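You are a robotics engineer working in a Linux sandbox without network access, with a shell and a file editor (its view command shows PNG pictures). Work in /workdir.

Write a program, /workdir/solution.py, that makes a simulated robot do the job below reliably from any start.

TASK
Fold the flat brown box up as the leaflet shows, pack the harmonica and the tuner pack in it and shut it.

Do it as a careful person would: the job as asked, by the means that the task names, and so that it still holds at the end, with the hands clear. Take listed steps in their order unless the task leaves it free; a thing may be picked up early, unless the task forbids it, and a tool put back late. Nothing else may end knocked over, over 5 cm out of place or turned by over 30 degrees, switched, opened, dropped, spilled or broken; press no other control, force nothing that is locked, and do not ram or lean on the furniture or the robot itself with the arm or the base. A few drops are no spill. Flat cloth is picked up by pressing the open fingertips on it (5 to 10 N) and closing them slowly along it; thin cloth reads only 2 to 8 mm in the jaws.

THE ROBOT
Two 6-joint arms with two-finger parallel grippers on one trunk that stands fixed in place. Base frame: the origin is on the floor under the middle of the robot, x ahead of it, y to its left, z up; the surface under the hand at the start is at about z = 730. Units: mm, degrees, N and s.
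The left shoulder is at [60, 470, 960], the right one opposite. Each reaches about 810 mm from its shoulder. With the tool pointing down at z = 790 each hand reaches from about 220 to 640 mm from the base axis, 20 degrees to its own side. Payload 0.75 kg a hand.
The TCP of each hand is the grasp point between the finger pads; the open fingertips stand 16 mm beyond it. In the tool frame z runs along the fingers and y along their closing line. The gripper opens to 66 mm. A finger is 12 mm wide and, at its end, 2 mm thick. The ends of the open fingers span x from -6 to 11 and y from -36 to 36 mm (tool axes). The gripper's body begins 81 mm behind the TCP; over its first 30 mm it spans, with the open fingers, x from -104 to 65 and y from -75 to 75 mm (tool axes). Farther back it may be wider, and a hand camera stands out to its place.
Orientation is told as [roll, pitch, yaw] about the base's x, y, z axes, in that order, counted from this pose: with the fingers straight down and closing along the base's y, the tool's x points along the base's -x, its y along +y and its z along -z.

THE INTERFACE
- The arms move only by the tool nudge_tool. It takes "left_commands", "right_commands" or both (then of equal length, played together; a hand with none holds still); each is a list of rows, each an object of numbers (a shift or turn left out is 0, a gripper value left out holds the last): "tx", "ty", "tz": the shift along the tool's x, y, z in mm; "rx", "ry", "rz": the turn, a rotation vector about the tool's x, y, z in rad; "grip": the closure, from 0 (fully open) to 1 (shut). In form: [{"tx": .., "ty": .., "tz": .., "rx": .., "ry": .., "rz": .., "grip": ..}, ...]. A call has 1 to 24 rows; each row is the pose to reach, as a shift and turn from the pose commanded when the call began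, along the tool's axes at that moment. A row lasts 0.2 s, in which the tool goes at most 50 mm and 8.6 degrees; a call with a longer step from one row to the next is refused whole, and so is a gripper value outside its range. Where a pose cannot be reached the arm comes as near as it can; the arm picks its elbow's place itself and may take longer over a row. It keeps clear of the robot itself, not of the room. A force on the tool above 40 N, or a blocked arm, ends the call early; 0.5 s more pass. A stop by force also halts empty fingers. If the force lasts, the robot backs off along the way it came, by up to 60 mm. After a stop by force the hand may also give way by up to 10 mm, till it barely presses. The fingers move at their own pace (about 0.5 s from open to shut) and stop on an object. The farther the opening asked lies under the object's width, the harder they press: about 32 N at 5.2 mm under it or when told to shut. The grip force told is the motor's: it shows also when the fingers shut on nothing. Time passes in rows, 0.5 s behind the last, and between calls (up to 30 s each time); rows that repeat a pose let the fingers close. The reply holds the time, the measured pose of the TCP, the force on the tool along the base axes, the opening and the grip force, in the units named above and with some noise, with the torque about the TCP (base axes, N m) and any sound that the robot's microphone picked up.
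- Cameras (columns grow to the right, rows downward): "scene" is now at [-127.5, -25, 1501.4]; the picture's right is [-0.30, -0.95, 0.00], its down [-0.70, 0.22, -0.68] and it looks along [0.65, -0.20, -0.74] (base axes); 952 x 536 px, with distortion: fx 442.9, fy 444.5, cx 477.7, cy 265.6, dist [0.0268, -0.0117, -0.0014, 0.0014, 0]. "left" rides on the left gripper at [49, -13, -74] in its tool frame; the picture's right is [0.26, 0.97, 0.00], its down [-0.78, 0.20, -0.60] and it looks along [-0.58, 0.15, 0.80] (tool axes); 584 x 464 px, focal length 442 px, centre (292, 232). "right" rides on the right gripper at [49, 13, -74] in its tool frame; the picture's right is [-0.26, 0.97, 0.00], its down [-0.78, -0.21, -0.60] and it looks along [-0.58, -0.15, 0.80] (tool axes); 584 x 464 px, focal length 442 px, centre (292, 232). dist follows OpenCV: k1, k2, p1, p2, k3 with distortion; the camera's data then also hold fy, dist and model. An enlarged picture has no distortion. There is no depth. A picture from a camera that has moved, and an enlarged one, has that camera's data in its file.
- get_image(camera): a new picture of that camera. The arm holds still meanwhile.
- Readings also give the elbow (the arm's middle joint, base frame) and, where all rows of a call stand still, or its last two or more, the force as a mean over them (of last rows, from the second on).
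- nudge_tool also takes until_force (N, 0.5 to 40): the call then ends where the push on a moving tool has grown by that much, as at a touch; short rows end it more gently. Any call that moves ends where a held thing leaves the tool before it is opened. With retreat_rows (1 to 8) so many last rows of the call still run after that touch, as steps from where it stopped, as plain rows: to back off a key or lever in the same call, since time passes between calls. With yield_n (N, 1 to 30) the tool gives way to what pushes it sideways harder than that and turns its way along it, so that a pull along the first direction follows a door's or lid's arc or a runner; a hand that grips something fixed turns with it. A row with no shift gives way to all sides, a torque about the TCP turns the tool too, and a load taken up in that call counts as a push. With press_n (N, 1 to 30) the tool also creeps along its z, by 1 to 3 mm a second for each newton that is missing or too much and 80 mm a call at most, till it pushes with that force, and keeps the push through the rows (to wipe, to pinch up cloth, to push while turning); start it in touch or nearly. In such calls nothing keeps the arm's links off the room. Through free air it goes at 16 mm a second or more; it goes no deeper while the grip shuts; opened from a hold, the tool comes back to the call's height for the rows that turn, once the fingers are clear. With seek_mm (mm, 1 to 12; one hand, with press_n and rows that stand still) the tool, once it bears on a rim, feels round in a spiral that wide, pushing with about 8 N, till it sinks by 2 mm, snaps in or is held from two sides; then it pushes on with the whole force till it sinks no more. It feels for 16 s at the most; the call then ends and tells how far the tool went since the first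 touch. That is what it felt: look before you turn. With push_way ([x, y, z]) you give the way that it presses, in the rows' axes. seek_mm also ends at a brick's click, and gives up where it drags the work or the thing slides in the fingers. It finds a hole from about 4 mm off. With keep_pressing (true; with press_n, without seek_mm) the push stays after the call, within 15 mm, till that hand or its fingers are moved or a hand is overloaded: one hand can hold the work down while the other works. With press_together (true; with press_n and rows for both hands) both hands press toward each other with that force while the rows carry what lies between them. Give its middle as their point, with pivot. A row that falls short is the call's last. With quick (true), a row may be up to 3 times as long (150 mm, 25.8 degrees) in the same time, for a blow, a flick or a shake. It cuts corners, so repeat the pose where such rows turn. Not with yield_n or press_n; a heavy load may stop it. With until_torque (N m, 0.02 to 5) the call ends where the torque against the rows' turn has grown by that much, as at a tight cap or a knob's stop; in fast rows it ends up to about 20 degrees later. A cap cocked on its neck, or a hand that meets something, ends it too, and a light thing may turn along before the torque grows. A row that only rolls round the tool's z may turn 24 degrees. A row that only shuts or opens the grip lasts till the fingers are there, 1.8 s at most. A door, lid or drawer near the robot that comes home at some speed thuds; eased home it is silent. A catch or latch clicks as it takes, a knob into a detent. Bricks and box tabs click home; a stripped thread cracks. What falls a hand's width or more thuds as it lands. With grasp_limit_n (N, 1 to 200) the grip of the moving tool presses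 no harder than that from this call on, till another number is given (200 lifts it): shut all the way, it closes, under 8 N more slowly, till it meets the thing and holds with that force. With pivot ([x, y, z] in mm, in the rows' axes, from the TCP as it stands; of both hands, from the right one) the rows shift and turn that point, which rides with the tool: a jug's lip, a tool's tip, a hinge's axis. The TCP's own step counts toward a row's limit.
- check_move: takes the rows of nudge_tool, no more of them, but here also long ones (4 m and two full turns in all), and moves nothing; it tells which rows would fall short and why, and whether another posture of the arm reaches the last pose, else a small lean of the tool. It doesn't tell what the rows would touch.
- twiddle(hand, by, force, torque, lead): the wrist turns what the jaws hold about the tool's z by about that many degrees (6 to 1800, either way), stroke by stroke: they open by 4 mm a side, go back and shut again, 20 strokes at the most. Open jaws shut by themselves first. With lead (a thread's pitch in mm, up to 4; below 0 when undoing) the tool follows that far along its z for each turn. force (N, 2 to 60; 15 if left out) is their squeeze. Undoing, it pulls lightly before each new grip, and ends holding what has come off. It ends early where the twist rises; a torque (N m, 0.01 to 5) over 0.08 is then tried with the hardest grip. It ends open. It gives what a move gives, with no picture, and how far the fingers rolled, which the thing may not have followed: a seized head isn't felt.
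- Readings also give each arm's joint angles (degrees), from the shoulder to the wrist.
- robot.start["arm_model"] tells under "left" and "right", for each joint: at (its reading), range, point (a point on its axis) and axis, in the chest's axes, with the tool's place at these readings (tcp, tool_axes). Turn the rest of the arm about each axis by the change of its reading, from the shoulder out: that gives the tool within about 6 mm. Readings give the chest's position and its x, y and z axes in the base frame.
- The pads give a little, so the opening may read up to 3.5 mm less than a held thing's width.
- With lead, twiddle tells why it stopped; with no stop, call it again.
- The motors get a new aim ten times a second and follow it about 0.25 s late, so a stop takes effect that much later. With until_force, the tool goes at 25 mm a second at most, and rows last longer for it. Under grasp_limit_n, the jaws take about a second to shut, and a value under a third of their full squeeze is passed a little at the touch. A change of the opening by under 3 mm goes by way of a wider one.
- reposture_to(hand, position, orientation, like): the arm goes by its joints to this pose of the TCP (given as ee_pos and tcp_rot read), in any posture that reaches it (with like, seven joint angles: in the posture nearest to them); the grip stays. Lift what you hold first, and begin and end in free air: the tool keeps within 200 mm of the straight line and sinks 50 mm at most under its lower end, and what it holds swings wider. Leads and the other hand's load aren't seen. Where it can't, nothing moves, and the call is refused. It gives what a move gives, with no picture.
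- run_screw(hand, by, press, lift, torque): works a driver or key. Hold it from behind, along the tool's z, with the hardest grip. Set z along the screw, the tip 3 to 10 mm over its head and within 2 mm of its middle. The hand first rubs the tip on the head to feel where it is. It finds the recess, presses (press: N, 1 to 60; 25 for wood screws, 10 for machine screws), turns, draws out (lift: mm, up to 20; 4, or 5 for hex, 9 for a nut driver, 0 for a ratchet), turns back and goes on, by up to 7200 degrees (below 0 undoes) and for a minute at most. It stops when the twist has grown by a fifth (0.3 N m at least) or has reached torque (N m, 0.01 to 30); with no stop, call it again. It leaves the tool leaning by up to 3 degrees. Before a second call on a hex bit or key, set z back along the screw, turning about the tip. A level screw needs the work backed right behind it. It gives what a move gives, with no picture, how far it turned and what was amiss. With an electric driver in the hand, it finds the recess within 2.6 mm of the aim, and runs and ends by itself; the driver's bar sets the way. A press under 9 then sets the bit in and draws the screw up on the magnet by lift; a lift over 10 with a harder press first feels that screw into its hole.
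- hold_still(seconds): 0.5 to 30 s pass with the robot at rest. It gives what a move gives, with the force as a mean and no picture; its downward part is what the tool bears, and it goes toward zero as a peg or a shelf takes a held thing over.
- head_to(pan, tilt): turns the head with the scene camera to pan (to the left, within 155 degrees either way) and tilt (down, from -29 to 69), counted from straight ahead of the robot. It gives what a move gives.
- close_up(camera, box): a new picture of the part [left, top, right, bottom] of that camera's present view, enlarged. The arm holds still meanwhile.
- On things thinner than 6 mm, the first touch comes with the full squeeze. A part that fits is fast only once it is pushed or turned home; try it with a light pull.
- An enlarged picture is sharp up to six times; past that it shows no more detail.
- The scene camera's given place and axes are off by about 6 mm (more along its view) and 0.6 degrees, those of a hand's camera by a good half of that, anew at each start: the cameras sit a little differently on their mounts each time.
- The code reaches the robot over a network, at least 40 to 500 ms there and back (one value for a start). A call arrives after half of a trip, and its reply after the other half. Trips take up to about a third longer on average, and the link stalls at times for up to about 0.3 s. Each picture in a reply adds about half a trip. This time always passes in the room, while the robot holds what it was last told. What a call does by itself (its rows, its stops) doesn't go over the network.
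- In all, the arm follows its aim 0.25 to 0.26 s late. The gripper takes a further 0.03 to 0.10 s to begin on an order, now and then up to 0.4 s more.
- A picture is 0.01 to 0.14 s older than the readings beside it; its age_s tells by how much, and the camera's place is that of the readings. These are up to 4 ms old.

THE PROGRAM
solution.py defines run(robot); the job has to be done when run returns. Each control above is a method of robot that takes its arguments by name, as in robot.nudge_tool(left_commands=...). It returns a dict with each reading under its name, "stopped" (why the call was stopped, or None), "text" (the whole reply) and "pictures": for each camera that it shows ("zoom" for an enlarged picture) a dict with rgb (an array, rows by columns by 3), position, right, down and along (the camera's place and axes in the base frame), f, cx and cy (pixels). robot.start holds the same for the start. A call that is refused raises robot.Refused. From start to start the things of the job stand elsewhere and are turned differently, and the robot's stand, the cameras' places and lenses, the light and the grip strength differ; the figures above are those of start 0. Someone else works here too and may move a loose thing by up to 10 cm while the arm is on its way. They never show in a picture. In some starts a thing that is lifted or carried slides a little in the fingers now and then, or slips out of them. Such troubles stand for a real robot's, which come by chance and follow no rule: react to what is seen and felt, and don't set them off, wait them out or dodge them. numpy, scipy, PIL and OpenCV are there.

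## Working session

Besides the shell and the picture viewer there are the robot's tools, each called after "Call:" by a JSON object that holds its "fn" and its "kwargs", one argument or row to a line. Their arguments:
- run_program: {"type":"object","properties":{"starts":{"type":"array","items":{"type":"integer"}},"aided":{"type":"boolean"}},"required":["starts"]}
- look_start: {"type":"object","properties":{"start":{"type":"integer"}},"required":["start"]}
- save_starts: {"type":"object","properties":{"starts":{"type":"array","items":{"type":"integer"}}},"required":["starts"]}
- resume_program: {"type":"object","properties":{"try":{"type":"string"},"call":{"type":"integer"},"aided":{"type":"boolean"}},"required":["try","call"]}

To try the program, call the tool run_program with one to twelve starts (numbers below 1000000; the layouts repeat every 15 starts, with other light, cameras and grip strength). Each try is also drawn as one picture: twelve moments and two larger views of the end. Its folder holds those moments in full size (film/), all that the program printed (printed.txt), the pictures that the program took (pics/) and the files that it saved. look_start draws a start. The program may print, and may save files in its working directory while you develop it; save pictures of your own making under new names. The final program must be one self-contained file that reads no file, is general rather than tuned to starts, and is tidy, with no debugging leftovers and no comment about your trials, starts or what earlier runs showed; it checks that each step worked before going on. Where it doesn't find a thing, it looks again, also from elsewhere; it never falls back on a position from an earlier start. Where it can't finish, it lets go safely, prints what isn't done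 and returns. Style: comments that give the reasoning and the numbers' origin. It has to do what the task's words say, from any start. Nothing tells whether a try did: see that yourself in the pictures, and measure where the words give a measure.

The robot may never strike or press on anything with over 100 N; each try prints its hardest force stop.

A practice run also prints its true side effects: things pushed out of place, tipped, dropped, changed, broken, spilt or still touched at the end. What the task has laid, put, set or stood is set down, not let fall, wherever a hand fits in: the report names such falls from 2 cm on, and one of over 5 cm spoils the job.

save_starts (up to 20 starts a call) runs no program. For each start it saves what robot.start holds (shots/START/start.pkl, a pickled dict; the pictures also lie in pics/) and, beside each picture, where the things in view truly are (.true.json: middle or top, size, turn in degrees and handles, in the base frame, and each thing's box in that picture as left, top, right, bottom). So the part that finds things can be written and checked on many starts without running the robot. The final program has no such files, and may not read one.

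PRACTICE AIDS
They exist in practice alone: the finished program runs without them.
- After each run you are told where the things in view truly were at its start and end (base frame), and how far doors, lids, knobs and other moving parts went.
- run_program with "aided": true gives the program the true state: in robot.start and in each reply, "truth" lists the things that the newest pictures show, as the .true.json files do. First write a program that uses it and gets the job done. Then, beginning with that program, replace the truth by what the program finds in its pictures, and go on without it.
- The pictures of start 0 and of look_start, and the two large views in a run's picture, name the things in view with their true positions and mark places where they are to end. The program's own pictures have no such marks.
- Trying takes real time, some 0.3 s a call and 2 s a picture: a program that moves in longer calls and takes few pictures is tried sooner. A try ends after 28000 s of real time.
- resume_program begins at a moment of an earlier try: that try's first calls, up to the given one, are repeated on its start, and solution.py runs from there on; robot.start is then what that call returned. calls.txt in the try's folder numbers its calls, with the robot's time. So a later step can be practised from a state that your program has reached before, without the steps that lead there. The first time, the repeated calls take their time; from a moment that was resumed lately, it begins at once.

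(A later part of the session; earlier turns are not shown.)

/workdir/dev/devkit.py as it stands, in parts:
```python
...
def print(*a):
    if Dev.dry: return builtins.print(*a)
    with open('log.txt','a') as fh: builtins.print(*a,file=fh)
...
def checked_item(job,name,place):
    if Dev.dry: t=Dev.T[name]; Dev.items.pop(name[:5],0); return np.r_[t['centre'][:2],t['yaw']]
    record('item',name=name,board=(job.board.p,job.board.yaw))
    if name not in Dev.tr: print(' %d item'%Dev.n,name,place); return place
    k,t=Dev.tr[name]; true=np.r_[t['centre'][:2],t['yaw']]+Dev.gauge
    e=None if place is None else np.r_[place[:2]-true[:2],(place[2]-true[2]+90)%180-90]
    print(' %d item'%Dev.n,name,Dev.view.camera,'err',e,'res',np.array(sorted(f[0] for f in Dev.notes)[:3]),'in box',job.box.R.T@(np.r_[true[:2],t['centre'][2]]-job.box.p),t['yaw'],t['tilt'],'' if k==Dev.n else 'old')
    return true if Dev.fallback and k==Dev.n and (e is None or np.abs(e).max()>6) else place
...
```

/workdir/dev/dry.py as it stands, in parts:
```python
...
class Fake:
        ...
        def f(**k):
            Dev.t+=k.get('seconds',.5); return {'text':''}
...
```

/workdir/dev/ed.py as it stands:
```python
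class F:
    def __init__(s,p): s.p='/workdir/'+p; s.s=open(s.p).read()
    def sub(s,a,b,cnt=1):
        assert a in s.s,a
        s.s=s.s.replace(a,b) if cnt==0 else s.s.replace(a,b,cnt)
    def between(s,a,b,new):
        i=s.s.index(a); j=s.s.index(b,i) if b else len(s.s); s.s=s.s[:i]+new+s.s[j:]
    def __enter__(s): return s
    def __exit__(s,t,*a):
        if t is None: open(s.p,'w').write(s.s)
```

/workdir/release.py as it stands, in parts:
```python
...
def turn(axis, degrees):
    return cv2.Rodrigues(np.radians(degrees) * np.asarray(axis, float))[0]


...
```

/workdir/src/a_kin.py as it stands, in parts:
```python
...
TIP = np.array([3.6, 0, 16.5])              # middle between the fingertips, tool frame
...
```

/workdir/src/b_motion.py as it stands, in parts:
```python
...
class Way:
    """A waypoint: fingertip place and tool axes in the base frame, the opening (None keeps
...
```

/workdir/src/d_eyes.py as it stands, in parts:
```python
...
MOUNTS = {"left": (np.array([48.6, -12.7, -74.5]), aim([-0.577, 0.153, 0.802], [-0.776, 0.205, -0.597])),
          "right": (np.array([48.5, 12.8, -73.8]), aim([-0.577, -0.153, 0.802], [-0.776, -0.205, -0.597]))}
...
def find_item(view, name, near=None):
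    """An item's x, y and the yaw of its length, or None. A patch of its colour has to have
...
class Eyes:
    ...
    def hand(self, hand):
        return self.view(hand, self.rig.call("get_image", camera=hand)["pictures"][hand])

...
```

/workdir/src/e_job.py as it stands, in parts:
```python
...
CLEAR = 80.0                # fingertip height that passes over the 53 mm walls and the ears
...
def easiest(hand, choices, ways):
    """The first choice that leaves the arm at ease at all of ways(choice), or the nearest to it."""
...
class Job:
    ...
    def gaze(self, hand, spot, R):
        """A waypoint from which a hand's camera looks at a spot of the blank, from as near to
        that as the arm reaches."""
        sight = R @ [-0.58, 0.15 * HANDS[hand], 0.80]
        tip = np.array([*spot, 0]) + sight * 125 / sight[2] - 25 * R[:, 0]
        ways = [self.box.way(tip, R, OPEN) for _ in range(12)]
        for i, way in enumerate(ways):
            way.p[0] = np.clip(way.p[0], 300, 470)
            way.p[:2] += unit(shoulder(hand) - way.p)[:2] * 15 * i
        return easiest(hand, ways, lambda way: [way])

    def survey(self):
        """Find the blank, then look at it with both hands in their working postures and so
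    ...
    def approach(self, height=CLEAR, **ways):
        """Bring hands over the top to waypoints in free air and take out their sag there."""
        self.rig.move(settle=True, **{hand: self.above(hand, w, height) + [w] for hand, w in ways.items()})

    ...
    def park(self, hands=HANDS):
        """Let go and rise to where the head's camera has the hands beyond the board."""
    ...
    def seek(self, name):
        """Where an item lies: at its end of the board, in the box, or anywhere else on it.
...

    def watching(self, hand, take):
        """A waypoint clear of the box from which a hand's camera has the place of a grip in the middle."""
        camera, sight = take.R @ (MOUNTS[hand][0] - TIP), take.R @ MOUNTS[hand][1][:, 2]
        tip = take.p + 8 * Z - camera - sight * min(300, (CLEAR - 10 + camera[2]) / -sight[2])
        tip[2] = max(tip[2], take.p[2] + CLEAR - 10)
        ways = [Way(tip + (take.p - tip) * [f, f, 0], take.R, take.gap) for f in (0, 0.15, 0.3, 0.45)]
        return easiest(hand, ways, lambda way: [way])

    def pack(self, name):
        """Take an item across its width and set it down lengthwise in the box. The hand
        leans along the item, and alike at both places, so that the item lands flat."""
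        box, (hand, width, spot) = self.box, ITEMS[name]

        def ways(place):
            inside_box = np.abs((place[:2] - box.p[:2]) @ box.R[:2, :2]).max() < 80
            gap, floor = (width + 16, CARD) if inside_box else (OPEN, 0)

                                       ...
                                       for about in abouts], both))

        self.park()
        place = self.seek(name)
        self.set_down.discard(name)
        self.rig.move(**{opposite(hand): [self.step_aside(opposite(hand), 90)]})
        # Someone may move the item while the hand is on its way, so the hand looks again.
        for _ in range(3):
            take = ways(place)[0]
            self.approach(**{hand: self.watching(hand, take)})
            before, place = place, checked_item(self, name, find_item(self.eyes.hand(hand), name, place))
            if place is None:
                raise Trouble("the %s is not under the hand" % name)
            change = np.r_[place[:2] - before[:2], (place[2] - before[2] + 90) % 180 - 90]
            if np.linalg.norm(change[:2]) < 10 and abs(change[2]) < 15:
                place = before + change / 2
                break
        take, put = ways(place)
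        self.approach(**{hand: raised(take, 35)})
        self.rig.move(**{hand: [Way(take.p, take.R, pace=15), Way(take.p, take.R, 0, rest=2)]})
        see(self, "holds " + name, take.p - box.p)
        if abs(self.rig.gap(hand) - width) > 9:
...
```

View /workdir/pics/m.png

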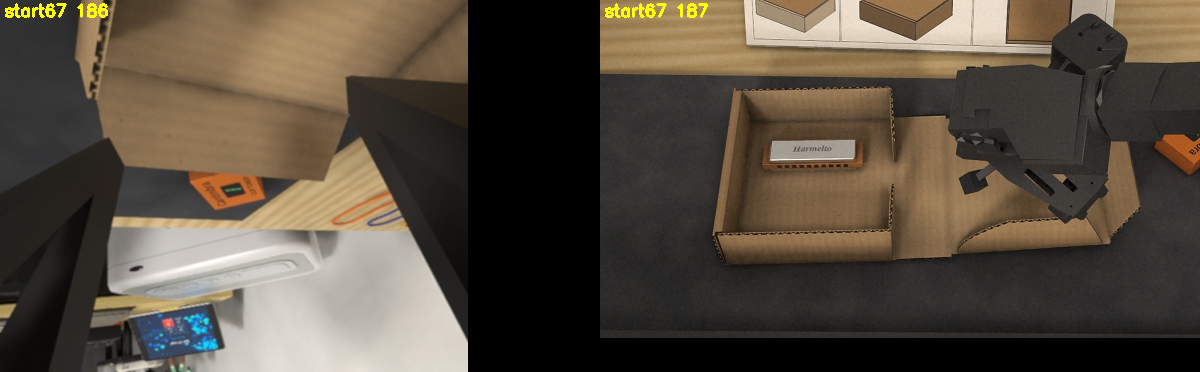

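```bash
cd /workdir; cat > /tmp/p.py <<'EOF'
exec(open('/workdir/dev/ed.py').read())
with F('src/e_job.py') as f:
    f.between('    def watching(','    def pack(','''    def watching(self, hand, take):
        """A waypoint clear of the box from which a hand's camera has the place of a grip in the
        middle. The hand tips back as far as it can, so that it looks down past the flap."""
        def way(back, nearer):
            R = take.R @ turn(Y, back)
            camera, sight = R @ (MOUNTS[hand][0] - TIP), R @ MOUNTS[hand][1][:, 2]
            tip = take.p + 8 * Z - camera - sight * min(300, (CLEAR - 10 + camera[2]) / -sight[2])
            tip[2] = max(tip[2], take.p[2] + CLEAR - 10)
            return Way(tip + (take.p - tip) * [nearer, nearer, 0], R, take.gap)

        lean = np.degrees(np.arcsin(-take.R[2, 0]))
        ways = [way(back, nearer) for back in np.linspace(lean + 8, 0, 5) for nearer in (0, 0.2, 0.4)]
        return easiest(hand, ways, lambda way: [way])

''')
    f.between('''            take = ways(place)[0]
''','''            change = ''','''            self.approach(**{hand: self.watching(hand, ways(place)[0])})
            before, place = place, checked_item(self, name, find_item(self.eyes.hand(hand), name, place))
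            if place is None:       # it may just be hidden from there
                self.park([hand])
                place = self.seek(name)
''')
    f.sub('''        lean = np.degrees(np.arcsin(-take.R[2, 0]))
''','''        lean = np.degrees(np.arcsin(-take.R[2, 0]))
''')
    f.sub('''        return easiest(hand, ways, lambda way: [way])

    def pack(''','''        way = easiest(hand, ways, lambda way: [way]); import builtins; builtins.print(hand, 'lean %.0f'%lean, 'sight %.0f'%np.degrees(np.arccos(-(way.R @ MOUNTS[hand][1][:, 2])[2])), np.round(way.p-take.p), ways.index(way), end='; ')
        return way

    def pack(''')
EOF
python3 /tmp/p.py; python3 dev/dry.py "*range(15)" 17,18 | grep -v "^layout" | sed 's/The box is.*//' | cut -c1-200
```

```text
left lean 18 sight 29 [-58.   5.  78.] 0; right lean 6 sight 29 [-55.  16.  78.] 0; 
left lean 12 sight 29 [-29. -50.  78.] 0; right lean 6 sight 29 [-56.  11.  78.] 0; 
left lean 6 sight 29 [-49.  31.  78.] 0; right lean 18 sight 29 [  2. -58.  78.] 0; 
left lean 6 sight 29 [-58.   2.  78.] 0; right lean 6 sight 29 [-57.   4.  78.] 0; 
left lean 6 sight 29 [-48.  33.  78.] 0; right lean 12 sight 29 [-24. -52.  78.] 0; 
left lean 18 sight 29 [-2. 58. 78.] 0; right lean 6 sight 29 [12. 56. 78.] 0; 
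left lean 30 sight 29 [-18. -55.  78.] 0; right lean 6 sight 29 [-57. -10.  78.] 0; 
left lean 6 sight 29 [-43.  39.  78.] 0; right lean 30 sight 29 [-25.  52.  78.] 0; 
left lean 11 sight 28 [-9. 55. 78.] 0; right lean -0 sight 29 [-57.  -9.  78.] 0; 
left lean 6 sight 29 [-32. -48.  78.] 0; right lean 24 sight 29 [-25.  52.  78.] 0; 
left lean 6 sight 29 [-54. -20.  78.] 0; right lean 24 sight 29 [-11.  57.  78.] 0; 
left lean 12 sight 28 [-48.  29.  78.] 0; right lean 6 sight 29 [-56.  12.  78.] 0; 
left lean 12 sight 29 [-23.  53.  78.] 0; right lean 6 sight 29 [-40. -41.  78.] 0; 
left lean 12 sight 29 [-56. -13.  78.] 0; right lean 12 sight 29 [-42. -39.  78.] 0; 
left lean 6 sight 29 [-38. -43.  78.] 0; right lean 24 sight 29 [-21. -54.  78.] 0; 
```

```bash
cd /workdir && grep -n "builtins" -r src; grep -n "def watching" -A40 src/e_job.py; cat dev/main.py
```

```text
src/e_job.py:709:        way = easiest(hand, ways, lambda way: [way]); import builtins; builtins.print(hand, 'lean %.0f'%lean, 'sight %.0f'%np.degrees(np.arccos(-(way.R @ MOUNTS[hand][1][:, 2])[2])), np.round(way.p-take.p), ways.index(way), end='; ')
697:    def watching(self, hand, take):
698-        """A waypoint clear of the box from which a hand's camera has the place of a grip in the
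699-        middle. The hand tips back as far as it can, so that it looks down past the flap."""
700-        def way(back, nearer):
701-            R = take.R @ turn(Y, back)
702-            camera, sight = R @ (MOUNTS[hand][0] - TIP), R @ MOUNTS[hand][1][:, 2]
703-            tip = take.p + 8 * Z - camera - sight * min(300, (CLEAR - 10 + camera[2]) / -sight[2])
704-            tip[2] = max(tip[2], take.p[2] + CLEAR - 10)
705-            return Way(tip + (take.p - tip) * [nearer, nearer, 0], R, take.gap)
706-
707-        lean = np.degrees(np.arcsin(-take.R[2, 0]))
708-        ways = [way(back, nearer) for back in np.linspace(lean + 8, 0, 5) for nearer in (0, 0.2, 0.4)]
709-        way = easiest(hand, ways, lambda way: [way]); import builtins; builtins.print(hand, 'lean %.0f'%lean, 'sight %.0f'%np.degrees(np.arccos(-(way.R @ MOUNTS[hand][1][:, 2])[2])), np.round(way.p-take.p), ways.index(way), end='; ')
710-        return way
711-
712-    def pack(self, name):
713-        """Take an item across its width and set it down lengthwise in the box. The hand
714-        leans along the item, and alike at both places, so that the item lands flat."""
715-        box, (hand, width, spot) = self.box, ITEMS[name]
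716-
717-        def ways(place):
718-            inside_box = np.abs((place[:2] - box.p[:2]) @ box.R[:2, :2]).max() < 80
719-            gap, floor = (width + 16, CARD) if inside_box else (OPEN, 0)
720-
721-            def both(choice):
722-                out, lean, about = choice
723-                R = leaning(hand, lean)
724-                over = turn(Y, out) @ turn(Z, place[2] + about) @ R
725-                return [Way([*place[:2], BOARD_TOP + floor + lowest(over, gap) + 4], over, gap),
726-                        box.way([*spot, CARD + lowest(R, 0) + 4], R)]
727-
728-            towards = shoulder(hand)[:2] - place[:2]
729-            abouts = sorted((90, -90), key=lambda about: -HANDS[hand] * turn(Z, place[2] + about)[:2, 1] @ towards)
730-            return both(easiest(hand, [(out, lean, about) for out in (0, 4, 8) for lean in (6, 12, 18, 24, 30, 0)
731-                                       for about in abouts], both))
732-
733-        self.park()
734-        place = self.seek(name)
735-        self.set_down.discard(name)
736-        self.rig.move(**{opposite(hand): [self.step_aside(opposite(hand), 90)]})
737-        # Someone may move the item while the hand is on its way, so the hand looks again.
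Dev.sees=False; Dev.fallback=False
```

```bash
cd /workdir && cat src/e_job.py
```

```text
# ---------------------------------------------------------------------------- the job

CLEAR = 80.0                # fingertip height that passes over the 53 mm walls and the ears
LID_BACK = "back", 0, 60    # the scan for an open lid, which leans with the back wall
# The hand for each item, its width, and its place in the box: clear of the wings and the
# flap, and with room for a finger between the two.
ITEMS = {"harmonica": ("left", 27, (34, 0)), "tuner pack": ("right", 48, (-24, 0))}
# Where each hand pushes the blank: the half width and the y of the inner wall and the flap.
ENDS = {"left": (82.6, 163), "right": (72.7, -305)}


def strain(hand, way):
    """By how much (mm or degrees) an arm at a waypoint is too near its stops, its wrist's
    dead point or the plate; below 0 it is at ease."""
    p = way.p - way.R @ TIP
    stretch, q = np.linalg.norm(p - HAND * way.R[:, 2] - shoulder(hand)) - REACH, inverse(hand, p, way.R)
    if q is None:
        return stretch
    room = ((p + BODY @ way.R.T)[:, ::2] - PLATE).max(1).min()
    return max(stretch, 19 - q[4], q[4] - 120, abs(q[5]) - 168, 10 - room)


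def easiest(hand, choices, ways):
    """The first choice that leaves the arm at ease at all of ways(choice), or the nearest to it."""
    strains = []
    for choice in choices:
        strains.append(max(strain(hand, w) for w in ways(choice)))
        if strains[-1] < 0:
            return choice
    if min(strains) > 8:
        raise Trouble("a place is out of the %s hand's reach" % hand)
    return choices[np.argmin(strains)]


def hook_choices(hand, s, flat):
    """Tool axes for hooking side s. To get under a flat side, the hand is rolled so that the
    outer finger's pad is a ramp."""
    return [turn(Y, s * roll) @ leaning(hand, lean) for roll in ((14, 11, 8) if flat else (8, 4, 0, -4))
            for lean in (22, 15, 29, 36, 42, 8)]


def opposite(hand):
    return "left" if hand == "right" else "right"


def raised(way, height):
    return Way(way.p + height * Z, way.R, way.gap)


class Job:
    def __init__(self, robot):
        self.rig = Rig(robot)
        self.eyes = Eyes(self.rig)
        self.box = Box(420, 30, 0)      # the middle of the space before the robot
        self.board = None
        self.goal = 38                  # how far from the board's middle the blank is to lie
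        self.locked = set()             # creases that the tabs hold square
        self.lost = False               # whether the box may be far from where it was seen
        self.level = False              # whether the lid was felt to go down level
        self.set_down = set()           # items that a hand has put down in the box
        self.troubles = Trouble, robot.Refused, ValueError      # the last: a picture with no edge to fit

    # ---- looking

    def look(self, *scans):
        """Find the box anew and measure creases: each scan is (name, lowest, highest angle).
        If it may be far off, a search competes with the place where it was."""
        box, lost, self.lost = self.box, self.lost, False
        corners = [box.corners({scan[0]: scan[end] for scan in scans}) for end in (1, 2)]
        view, other = self.eyes.scene(np.concatenate(corners + [box.corners()]), 130 if lost else 30), deepcopy(box)
        share = locate(view, box, scans, self.locked)
        if lost:
            search(view, other, 112, 30)
            rival = locate(view, other, scans, self.locked)
            if rival > share + 0.03:
                share, box.angles = rival, other.angles
                box.put(*other.p[:2], other.yaw)
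        if checked_look(share) < 0.4:
            raise Trouble("the box is not where it was")

    def rests(self, name, least, most, *others):
        """Whether a crease now rests at the least angle or more."""
        self.look(*others, (name, -30 if "ear" in name[0] else 0, most))
        return self.box.angles[name] >= least

    def stand_back(self):
        """Take the hands out of the picture, so that the next look can search for the box."""
        self.lost = True
        self.park()

    def gaze(self, hand, spot, R):
        """A waypoint from which a hand's camera looks at a spot of the blank, from as near to
        that as the arm reaches."""
        sight = R @ [-0.58, 0.15 * HANDS[hand], 0.80]
        tip = np.array([*spot, 0]) + sight * 125 / sight[2] - 25 * R[:, 0]
        ways = [self.box.way(tip, R, OPEN) for _ in range(12)]
        for i, way in enumerate(ways):
            way.p[0] = np.clip(way.p[0], 300, 470)
            way.p[:2] += unit(shoulder(hand) - way.p)[:2] * 15 * i
        return easiest(hand, ways, lambda way: [way])

    def survey(self):
        """Find the blank, then look at it with both hands in their working postures and so
        measure how far the arms and cameras are from where they are read."""
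        eyes, box = self.eyes, self.box
        wide = eyes.scene(box.corners(), 130)
        search(wide, box, 144, 15)
        if checked_look(fit(wide, box)) < 0.2:
            raise Trouble("the blank is not in sight")
        views = [wide]
        for left, right in ((((70, 130), spatula("left", 35)), ((70, -270), spatula("right", 40))),
                            (((-80, 130), leaning("left", 25, -X)), ((-70, -160), leaning("right", 8))),
                            (((60, 110), spatula("left", 0)), ((80, -150), spatula("right", 10))),
                            (((-70, 110), leaning("left", 12)), ((-80, -270), leaning("right", 25, X)))):
            self.rig.move(settle=True, left=[self.gaze("left", *left)], right=[self.gaze("right", *right)])
            views += [eyes.hand(hand) for hand in HANDS]
        views.append(eyes.scene(box.corners(), 40))
        if eyes.calibrate(box, views):
            self.feel_blank()
            self.board = eyes.board = find_board(wide, box)
        calibrated(self, views)

    def feel_blank(self):
        """Pictures tell heights least well, so each hand also presses on the blank. Under that
        load the fingers give by about 0.6 mm."""
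        ways = {hand: self.pressing(hand, (0, y), 20, (26, 32, 20)) for hand, y in zip(HANDS, (100, -180))}
        self.approach(**{hand: ways[hand][0] for hand in HANDS})
        self.rig.move(**{hand: ways[hand][1:] + ways[hand][2:] for hand in HANDS})
        for hand, arm in self.rig.arms.items():
            p, R = self.rig.tip(hand)
            arm.height += BOARD_TOP + CARD - 0.6 + lowest(R, 0) - p[2]
        self.rig.move(**{hand: self.let_up(hand, 40) for hand in HANDS})

    # ---- small moves

    def overhead(self):
        """The z at which a hand clears the box, however the hand is turned."""
        return self.box.corners()[:, 2].max() + 50

    def above(self, hand, way, height=CLEAR):
        """Waypoints that rise, cross over and end above a waypoint."""
        p, R = self.rig.arms[hand].tip()
        z = max(BOARD_TOP + height, min(p[2], self.overhead()))
        rise = [Way([p[0], p[1], z], R)] if p[2] < z - 1 else []
        return rise + [Way([way.p[0], way.p[1], max(z, way.p[2])], way.R, way.gap)]

    def approach(self, height=CLEAR, **ways):
        """Bring hands over the top to waypoints in free air and take out their sag there."""
        self.rig.move(settle=True, **{hand: self.above(hand, w, height) + [w] for hand, w in ways.items()})

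    def come_in(self, hand, way, distance):
        """Bring a hand to a waypoint in free air along its fingers, from that far behind it."""
        behind = Way(way.p - distance * way.R[:, 2], way.R, way.gap)
        self.rig.move(settle=True, **{hand: self.above(hand, behind, 0) + [behind, way]})

    def let_up(self, hand, height=8.0):
        """Waypoints that take the push off and rise."""
        p, R = self.rig.arms[hand].tip()
        return [Way(p + Z, R), Way(p + height * Z, R)]

    def let_go(self, hand):
        """Waypoints that take the push off and open the fingers from what they may grip."""
        p, R = self.rig.arms[hand].tip()
        return [Way(p, R), Way(p, R, min(OPEN, self.rig.gap(hand) + 20), rest=1)]

    def draw_out(self, hand, distance):
        """A waypoint that draws the fingers back along themselves."""
        p, R = self.rig.arms[hand].tip()
        return Way(p - distance * R[:, 2], R)

    def park(self, hands=HANDS):
        """Let go and rise to where the head's camera has the hands beyond the board."""
        x, z, ways = np.clip((self.board or self.box).p[0] + 10, 400, 490), max(BOARD_TOP + 190, self.overhead()), {}
        for hand in hands:
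            p, R = self.rig.arms[hand].tip()
            goal = Way([x, self.box.p[1] - 20 + 150 * HANDS[hand], z], leaning(hand, 15), OPEN)
            ways[hand] = [raised(goal, max(0, p[2] - goal.p[2])), goal]
            if p[2] < goal.p[2] - 20:
                out = self.draw_out(hand, min(70, goal.p[2] - p[2]))
                ways[hand][:0] = self.let_go(hand) + [out, raised(out, max(0, goal.p[2] - 30 - out.p[2]))]
        self.rig.move(settle=True, **ways)

    def pressing(self, hand, spot, force, leans, gap=0, closing=None):
        """A hovering waypoint, and those from there to the fingertips pressing on a spot."""
        def ways(R):
            p = np.array([*spot, CARD + lowest(R, gap)])
            return [self.box.way(p + 22 * Z, R, gap), self.box.way(p + 2 * Z, R, pace=SLOW),
                    self.box.way(p, R, force=-force * Z)]

        choices = [turn(Y, -out) @ leaning(hand, lean, closing)
                   for out in (0, -4, -8, 6, 12, 18, 24, 30) for lean in leans]
        return ways(easiest(hand, choices, ways))

    def holds(self, hand, way):
        """Whether a hand is pressing down at a waypoint."""
        arm = self.rig.arms[hand]
        return arm.force[2] < -10 and np.linalg.norm(arm.tip()[0] - way.p) < 8

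    def bear_down(self, hand, more):
        """Press harder by up to so much. The joints' friction shows in the force that is read,
        and at 40 N the robot stops, so these last newtons go by the reading."""
        arm, spare = self.rig.arms[hand], 32 - np.linalg.norm(self.rig.reading[hand + "_ft_force"])
        self.rig.move(**{hand: [Way(*arm.tip(), force=arm.force - np.clip(spare, 0, more) * Z)]})
        say("   bear", hand, round(32 - spare), np.round(self.rig.reading[hand + "_ft_force"]))

    def hold_floor(self, hand, spot, leans, gap=0, closing=None):
        """Press the floor down at a spot, unless the hand does so already."""
        hover, *press = self.pressing(hand, spot, 14, leans, gap, closing)
        if not self.holds(hand, press[-1]):
            self.rig.move(**{hand: self.let_up(hand) + self.above(hand, hover) + [hover] + press})
            self.bear_down(hand, 10 if gap else 6)

    def placed(self, name, angles, tilt):
        Rp, pp = self.box.fold(name, angles)
        return (tilt[0] @ Rp, tilt[0] @ pp + tilt[1]) if tilt else (Rp, pp)

    def against(self, name, spot, R, gap, which, angles, push=0.0, along=0.0, off=0.0, tilt=None, **how):
        """A waypoint with a finger on a panel's outer face, the creases being at the given
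        angles. It pushes into the face and along it to the crease, or stands off it."""
        Rp, pp = self.placed(name, angles, tilt)
        p = touching(name, (Rp, pp), spot, R, gap, which) - off * Rp[:, 2]
        way = self.box.way(p, R, gap, Rp @ (push * Z - along * PANELS[name][1]), **how)
        way.angles, way.tilt = angles, tilt
        return way

    def astride(self, name, spot, R, which, angles, wall, clear=0.0, **how):
        """As against, with the other finger that far behind the outer face of a wall, so
        that the wall takes none of the push."""
        (Rp, pp), (_, outward, _, outline) = self.box.fold(wall, angles), PANELS[wall]
        shut = touching(name, self.box.fold(name, angles), spot, R, 0, which)
        points, apart = (shut + finger(-which, 0) @ R.T - pp) @ Rp, -which * R[:, 1] @ Rp
        gap = OPEN
        for _ in range(2):
            height = (points + gap * apart) @ outward
            low = height < max(max(np.array(outline) @ outward[:2]), height.min() + 1)
            gap = min(OPEN, (points[low, 2].max() + clear) / -apart[2])
        return self.against(name, spot, R, gap, which, angles, **how)

    def hook(self, hand, s, R, depth, angles, push=0.0, along=0.0, off=0.0, tilt=None, **how):
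        """As against, for the outer finger of an open hand at the free edge of a side."""
        Rp, pp = self.placed(("side", s), angles, tilt)
        p = hooking(("side", s), (Rp, pp), depth, R, OPEN, s * HANDS[hand]) + [s * off, 60 * HANDS[hand], 0]
        way = self.box.way(p, R, OPEN, Rp @ (push * Z - along * s * X), **how)
        way.angles, way.tilt = angles, tilt
        return way

    def gripping(self, name, spot, axes, angles, gap=None, lead=0.0, **how):
        """A waypoint with a panel between the fingertips. The tool axes are those on the flat
        blank; they turn on by lead about the crease, which takes up the play of the pads."""
        Rp, pp = self.box.fold(name, angles)
        R = Rp @ turn(np.cross(PANELS[name][1], Z), lead) @ axes
        way = self.box.way(pp + Rp @ [*spot, CARD / 2], R, gap, **how)
        way.angles = angles
        return way

    def follow(self, hand, axis, ways):
        """Play waypoints one by one, taking out what the soft arm strays along an axis of the box."""
        axis, lead = self.box.R @ axis, 0.0
        for way in ways:
            self.rig.move(**{hand: [Way(way.p + lead * axis, way.R, way.gap, way.force, way.pace)]})
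            see(self, "%s lead %.1f" % ([round(a) for a in way.angles.values()], lead), (0, 80, 50), 90)
            lead = np.clip(lead + 0.8 * (way.p - self.rig.tip(hand)[0]) @ axis, -12, 12)

    def wait(self, seconds):
        self.rig.call("hold_still", seconds=seconds)

    # ---- the sides

    def hooks(self, hand, s, R, flat):
        """The waypoints that decide whether a hand reaches to fold a side."""
        return [self.hook(hand, s, R, 5 if flat else 11, {("side", s): a}, off=7) for a in (0 if flat else 20, 90, 130)]

    def hook_axes(self, hand, s, flat):
        return easiest(hand, hook_choices(hand, s, flat), lambda R: self.hooks(hand, s, R, flat))

    def choose_goal(self):
        """The place across the board at which one side overhangs it, by 12 mm or more, and both
        sides are reached most easily. Beyond x = 432 or 463 the far ears are out of reach."""
        def effort(goal):
            there = self.board.p - self.box.p + goal * self.board.R[:, 0]

            def least(s, flat):
                return min(max(strain("left", Way(way.p + there, way.R)) for way in self.hooks("left", s, R, flat))
                           for R in hook_choices("left", s, flat))

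            return max(-6, least(1, goal > 0), least(-1, goal < 0))

        goals = [goal for goal in (38, -41, -48, -56, -65) if self.board.p[0] + goal < (463 if goal > 0 else 432)]
        self.goal = min(goals + [-75], key=effort)
< truncated lines 291-661 >
... for lean in (14, 22, 30) for roll in (6, 0)],
                    lambda R: [at(R, 55, rest, off=14), at(R, 95, rest), at(R, 100, 0), at(R, 170, 0)])
        start = at(R, first - 6, rest, off=14)
        self.hold_tub()
        self.approach(start.p[2] - BOARD_TOP + 60, right=start)
        self.rig.move(right=[at(R, a, rest, push=p, pace=SLOW) for a, p in ((first, 0), (78, 1.5), (95, 3))]
                      + [at(R, 100, b, push=3.5, pace=16) for b in np.linspace(rest, 0, 5)[1:]])
        see(self, "lid down", (0, -150, 80), 220)
        self.rig.move(right=[at(R, a, 0, push=p, pace=7) for a, p in ((118, 5), (136, 6), (154, 8), (170, 12))])
        self.wait(3)
        see(self, "wing flat", (0, -150, 80), 220)
        self.box.angles.update({wing: 96, "back": 3, "lid": 3})
        self.rig.move(right=[at(R, a, 0) for a in (150, 130, 110)] + [at(R, 95, 2), at(R, 90, 4, off=8)])
        self.rig.move(right=[self.draw_out("right", 80)])

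    # ---- packing

    def step_aside(self, hand, distance):
        """A waypoint that much farther to the hand's own side."""
        p, R = self.rig.arms[hand].tip()
        return Way(p + distance * HANDS[hand] * Y, R)

    def seek(self, name):
        """Where an item lies: at its end of the board, in the box, or anywhere else on it.
        If it is not seen, the parked hands, which may hide it, make way for a second look."""
        box, board = self.box, self.board
        ends = [280, 0, -440, -220, 440] if ITEMS[name][0] == "left" else [-440, 0, 280, -220, -580]
        for _ in range(2):
            for y in sorted(ends, key=lambda y: y != 0 or name not in self.set_down):
                middle = board.p + board.R[:, 1] * ((box.p - board.p) @ board.R[:, 1] + y)
                place = checked_item(self, name, find_item(self.eyes.scene(np.array([middle]), 170), name))
                if place is not None:
                    return place
            self.rig.move(**{hand: [self.step_aside(hand, 90)] for hand in HANDS})
        raise Trouble("the %s is not in sight" % name)

    def watching(self, hand, take):
        """A waypoint clear of the box from which a hand's camera has the place of a grip in the
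        middle. The hand tips back as far as it can, so that it looks down past the flap."""
        def way(back, nearer):
            R = take.R @ turn(Y, back)
            camera, sight = R @ (MOUNTS[hand][0] - TIP), R @ MOUNTS[hand][1][:, 2]
            tip = take.p + 8 * Z - camera - sight * min(300, (CLEAR - 10 + camera[2]) / -sight[2])
            tip[2] = max(tip[2], take.p[2] + CLEAR - 10)
            return Way(tip + (take.p - tip) * [nearer, nearer, 0], R, take.gap)

        lean = np.degrees(np.arcsin(-take.R[2, 0]))
        ways = [way(back, nearer) for back in np.linspace(lean + 8, 0, 5) for nearer in (0, 0.2, 0.4)]
        way = easiest(hand, ways, lambda way: [way]); import builtins; builtins.print(hand, 'lean %.0f'%lean, 'sight %.0f'%np.degrees(np.arccos(-(way.R @ MOUNTS[hand][1][:, 2])[2])), np.round(way.p-take.p), ways.index(way), end='; ')
        return way

    def pack(self, name):
        """Take an item across its width and set it down lengthwise in the box. The hand
        leans along the item, and alike at both places, so that the item lands flat."""
        box, (hand, width, spot) = self.box, ITEMS[name]

        def ways(place):
            inside_box = np.abs((place[:2] - box.p[:2]) @ box.R[:2, :2]).max() < 80
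            gap, floor = (width + 16, CARD) if inside_box else (OPEN, 0)

            def both(choice):
                out, lean, about = choice
                R = leaning(hand, lean)
                over = turn(Y, out) @ turn(Z, place[2] + about) @ R
                return [Way([*place[:2], BOARD_TOP + floor + lowest(over, gap) + 4], over, gap),
                        box.way([*spot, CARD + lowest(R, 0) + 4], R)]

            towards = shoulder(hand)[:2] - place[:2]
            abouts = sorted((90, -90), key=lambda about: -HANDS[hand] * turn(Z, place[2] + about)[:2, 1] @ towards)
            return both(easiest(hand, [(out, lean, about) for out in (0, 4, 8) for lean in (6, 12, 18, 24, 30, 0)
                                       for about in abouts], both))

        self.park()
        place = self.seek(name)
        self.set_down.discard(name)
        self.rig.move(**{opposite(hand): [self.step_aside(opposite(hand), 90)]})
        # Someone may move the item while the hand is on its way, so the hand looks again.
        for _ in range(3):
            self.approach(**{hand: self.watching(hand, ways(place)[0])})
            before, place = place, checked_item(self, name, find_item(self.eyes.hand(hand), name, place))
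            if place is None:       # it may just be hidden from there
                self.park([hand])
                place = self.seek(name)
            change = np.r_[place[:2] - before[:2], (place[2] - before[2] + 90) % 180 - 90]
            if np.linalg.norm(change[:2]) < 10 and abs(change[2]) < 15:
                place = before + change / 2
                break
        take, put = ways(place)
        self.approach(**{hand: raised(take, 35)})
        self.rig.move(**{hand: [Way(take.p, take.R, pace=15), Way(take.p, take.R, 0, rest=2)]})
        see(self, "holds " + name, take.p - box.p)
        if abs(self.rig.gap(hand) - width) > 9:
            raise Trouble("the fingers missed the " + name)
        carry = [Way(take.p + 20 * Z, take.R, pace=SLOW), Way(take.p + CLEAR * Z, take.R),
                 Way(put.p + CLEAR * Z, put.R), Way(put.p + 14 * Z, put.R, pace=20)]
        self.rig.move(carrying=True, settle=True, **{hand: carry})
        see(self, "carries " + name)
        if abs(self.rig.gap(hand) - width) > 9:
            raise Trouble("the %s slipped out" % name)
        self.rig.move(**{hand: [Way(put.p, put.R, force=-3 * Z, pace=5, rest=1), Way(put.p, put.R, width + 9, rest=2),
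                                Way(put.p + 25 * Z, put.R, pace=SLOW), Way(put.p + CLEAR * Z, put.R)]})
        self.set_down.add(name)
        self.park([hand])

    def packed(self, name):
        """Whether an item was set down, and is seen to lie at its place in the box."""
        self.look(LID_BACK)
        if name not in self.set_down:
            return False
        there = self.box.way([*ITEMS[name][2], 0], DOWN).p
        return np.linalg.norm(self.seek(name)[:2] - there[:2]) < 18

    # ---- shutting

    def pusher_axes(self, lean):
        """The left hand's axes before the front wall."""
        out = easiest("left", range(0, 26, 5),
                      lambda out: [self.box.way([-10, 55, 60], turn(Y, -out) @ leaning("left", 24))])
        return turn(Y, -out) @ leaning("left", lean)

    def pusher(self, y, z, lean, **how):
        """A waypoint for the rear side of the shut left fingertips."""
        R = self.pusher_axes(lean)
        return self.box.way([-10, y, z] + 5.1 * R[:, 0], R, 0, **how)

    def stand_lid(self):
        """The bent flap is a ramp under which the lower finger gets to the lid and swings it
        over, close to the flap, which has to pass within the upper finger. Then that finger
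        takes the lid's weight and slides down to its crease."""
        box = self.box

        def at(back, lid, **how):
            R = spatula("right", np.interp(back + lid, (20, 90, 140), (52, 36, 50)))
            y = np.interp(back + lid, (30, 75), (-268, -284))
            return self.against("lid", (-20, y), R, OPEN, -1, {"back": back, "lid": lid}, **how)

        def low(y, z=0.0, **how):
            R = spatula("right", 52)
            return box.way([-20, y, z + 1.5] + R @ Y * OPEN / 2, R, OPEN, **how)

        self.approach(right=low(-335, 14))
        self.rig.move(right=[low(-308, 6, pace=SLOW), low(-308, force=-8 * Z, pace=SLOW, rest=1)])
        self.skim(right=36 * Y)
        see(self, "under lid", (0, -120, 60), 260)
        self.rig.move(right=[at(a, 3, push=0.7, pace=25) for a in np.linspace(12, 90, 7)]
                      + [at(90, a, push=1, pace=20) for a in (16, 28, 40, 52)])
        see(self, "lid over", (0, -60, 100), 260)
        box.angles.update(back=90, lid=52)
        self.rig.move(right=[self.against("lid", (0, y), spatula("right", lean), OPEN, which, {}, pace=14)
                             for y, lean, which in ((-205, 44, -1), (-255, 32, 1), (-176, 32, 1))])

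    def on_lid(self, lid, **how):
        """A waypoint for the right hand astride the lid's crease."""
        R = spatula("right", np.interp(lid, (52, 64, 90), (32, 38, 32)))
        return self.astride("lid", (0, -183), R, 1, {"back": 90, "lid": lid}, "back", **how)

    def tuck_flap(self):
        """The right hand's upper finger pushes the lid down while the lower one backs the box.
        The left fingertips first stop the box from sliding, then bend the flap in and go down
        with it: they would jam it if it had to slide on them."""
        box, on_lid = self.box, self.on_lid

        def on_flap(lid, flap, push=0.0, **how):
            back = 90 - 0.45 * push         # the back wall gives way by that much
            return self.against("flap", (-10, -318), self.pusher_axes(42), 0, 0,
                                {"back": back, "lid": lid + 90 - back, "flap": flap}, push, **how)

        self.approach(left=self.pusher(94, 25, 52))
        self.rig.move(left=[self.pusher(84, 25, 52, pace=5)])
        if box.angles["back"] < 50:
            self.stand_lid()
        else:
            self.come_in("right", self.against("lid", (0, -176), spatula("right", 32), OPEN, 1, {}, off=8), 70)
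        self.rig.move(right=[on_lid(a, push=2.5, along=-1, pace=5) for a in (56, 61)])
        box.angles.update(back=90, lid=59)
        self.rig.move(left=[self.pusher(130, 40, 42), self.pusher(135, 125, 42)])
        self.look(("lid", 40, 80), ("flap", 15, 80))
        lid, flap = box.angles["back"] + box.angles["lid"] - 90, box.angles["flap"]
        self.rig.move(settle=True, left=[on_flap(lid, flap, off=14)])
        self.rig.move(left=[on_flap(lid, a, min(6, (a - flap) / 8), pace=5) for a in np.linspace(flap, 110, 6)])
        see(self, "flap in", (0, 0, 60), 200)
        lids = np.linspace(lid, 77, 8)[1:]
        self.rig.move(left=[on_flap(a, 110, 6, along=-1) for a in lids],
                      right=[on_lid(a + 2, push=4, along=-1) for a in lids])
        see(self, "lid 77", (0, 0, 60), 200)
        if self.rig.tip("left")[0][2] - self.rig.arms["left"].tip()[0][2] > 5:
            raise Trouble("the flap is caught on the front wall")
        self.rig.move(left=[on_flap(77.5, 100, 4), on_flap(78, 88, off=4, pace=5),
                            self.pusher(95, 95, 30), self.pusher(50, 95, 24)],
                      right=[on_lid(81, push=6, along=-1), on_lid(85, push=8, along=-1)])
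        see(self, "left off", (0, 0, 60), 200)

    def shut_lid(self):
        """Tuck the flap in, unless it is, and press the lid down. A fingertip gets to the height
        of the walls only if the flap is inside them; on a caught one it stays 30 mm higher."""
        ajar = bool(self.box.angles["lid"] < 85)
        if ajar:
            self.tuck_flap()
        else:
            self.approach(left=self.pusher(50, 95, 24))
        self.rig.move(left=[self.pusher(50, 60, 24, pace=7, force=-4 * Z, rest=1)],
                      right=[self.on_lid(84, push=3)] * ajar)
        see(self, "lid 90", (0, 0, 60), 200)
        self.level = self.rig.tip("left")[0][2] < BOARD_TOP + 68
        self.box.angles.update(back=88, lid=91, flap=89)
        self.rig.move(left=self.let_up("left", 60), right=[self.on_lid(84, off=6, clear=6)] * ajar)
        self.park()

    def is_shut(self):
        """Whether the lid went down level and has stayed over the items. If not, measure where it is."""
        view = self.eyes.scene(self.box.corners(), 40)
        if any(find_item(view, name, self.box.p) is not None for name in ITEMS):
            self.level = False
            self.box.angles.update(flap=50)
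            self.look(("back", 0, 95), ("lid", 0, 70))
        elif not self.level:
            self.box.angles.update(back=87, lid=80, flap=89)
            self.look(("lid", 72, 98))
        say("level", self.level, Dev.tr.get("lid", [0, {}])[1].get("now"))
        return self.level

    # ---- the whole job

    def steps(self):
        """In the leaflet's order: what is to be done, how, and how to tell that it is. The least
        angle for a crease is what the steps after it need."""
        def rests(*what):
            return partial(self.rests, *what)

        def square(*ear):
            return rests(ear, 80, 110)      # an ear that stands out more jams the wall that rises past it

        called = {1: "far", -1: "near"}
        yield "find the blank", self.survey, lambda: self.board is not None
        yield "slide it to the board's edge", self.slide, self.slid
        over = int(np.sign(self.goal))
        yield "start a side's crease", partial(self.start_crease, -over), rests(("side", -over), 8, 40)
        for s in (-over, over):
            yield "fold the %s side up" % called[s], partial(self.fold_side, s), rests(("side", s), 76, 110)
        for s in (over, -over):
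            yield "fold the %s front ear in" % called[s], partial(self.fold_front_ear, s), square("front ear", s)
        yield "raise the front wall", self.raise_front, rests("front", 28, 70)
        yield "roll the front wall over and lock it", self.roll_front, self.front_locked
        for s in (1, -1):
            yield "fold the %s back ear in" % called[s], partial(self.fold_back_ear, s), square("back ear", s)
        yield "raise the back wall", self.raise_back, rests("back", 18, 60)
        for s in (1, -1):
            yield "bend the %s wing" % called[s], partial(self.roll_wing, s), rests(("wing", s), 35, 90, LID_BACK)
        yield "bend the flap", self.fold_flap, rests("flap", 32, 80, LID_BACK)
        for s in (1, -1):
            yield "fold the %s wing in" % called[s], partial(self.press_wing, s), rests(("wing", s), 88, 104, LID_BACK)
        for name in ITEMS:
            yield "pack the " + name, partial(self.pack, name), partial(self.packed, name)
        yield "shut the lid", self.shut_lid, self.is_shut

    def achieve(self, action, check):
        """Act and check. If that fails, check again with a clear view before acting anew."""
        for act in [action, self.stand_back] * 4:
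            try:
                act()
                if check():
                    return True
                say("FAILED")
            except self.troubles as trouble:
                print("Trouble:", trouble)
                see(self, "trouble", (0, -60, 60), 260)
        return False

    def give_up(self):
        """Leave things as they lie, with the hands clear of them."""
        for hand in HANDS:
            try:
                self.park([hand])
            except self.troubles as trouble:
                print("Trouble:", trouble)
```

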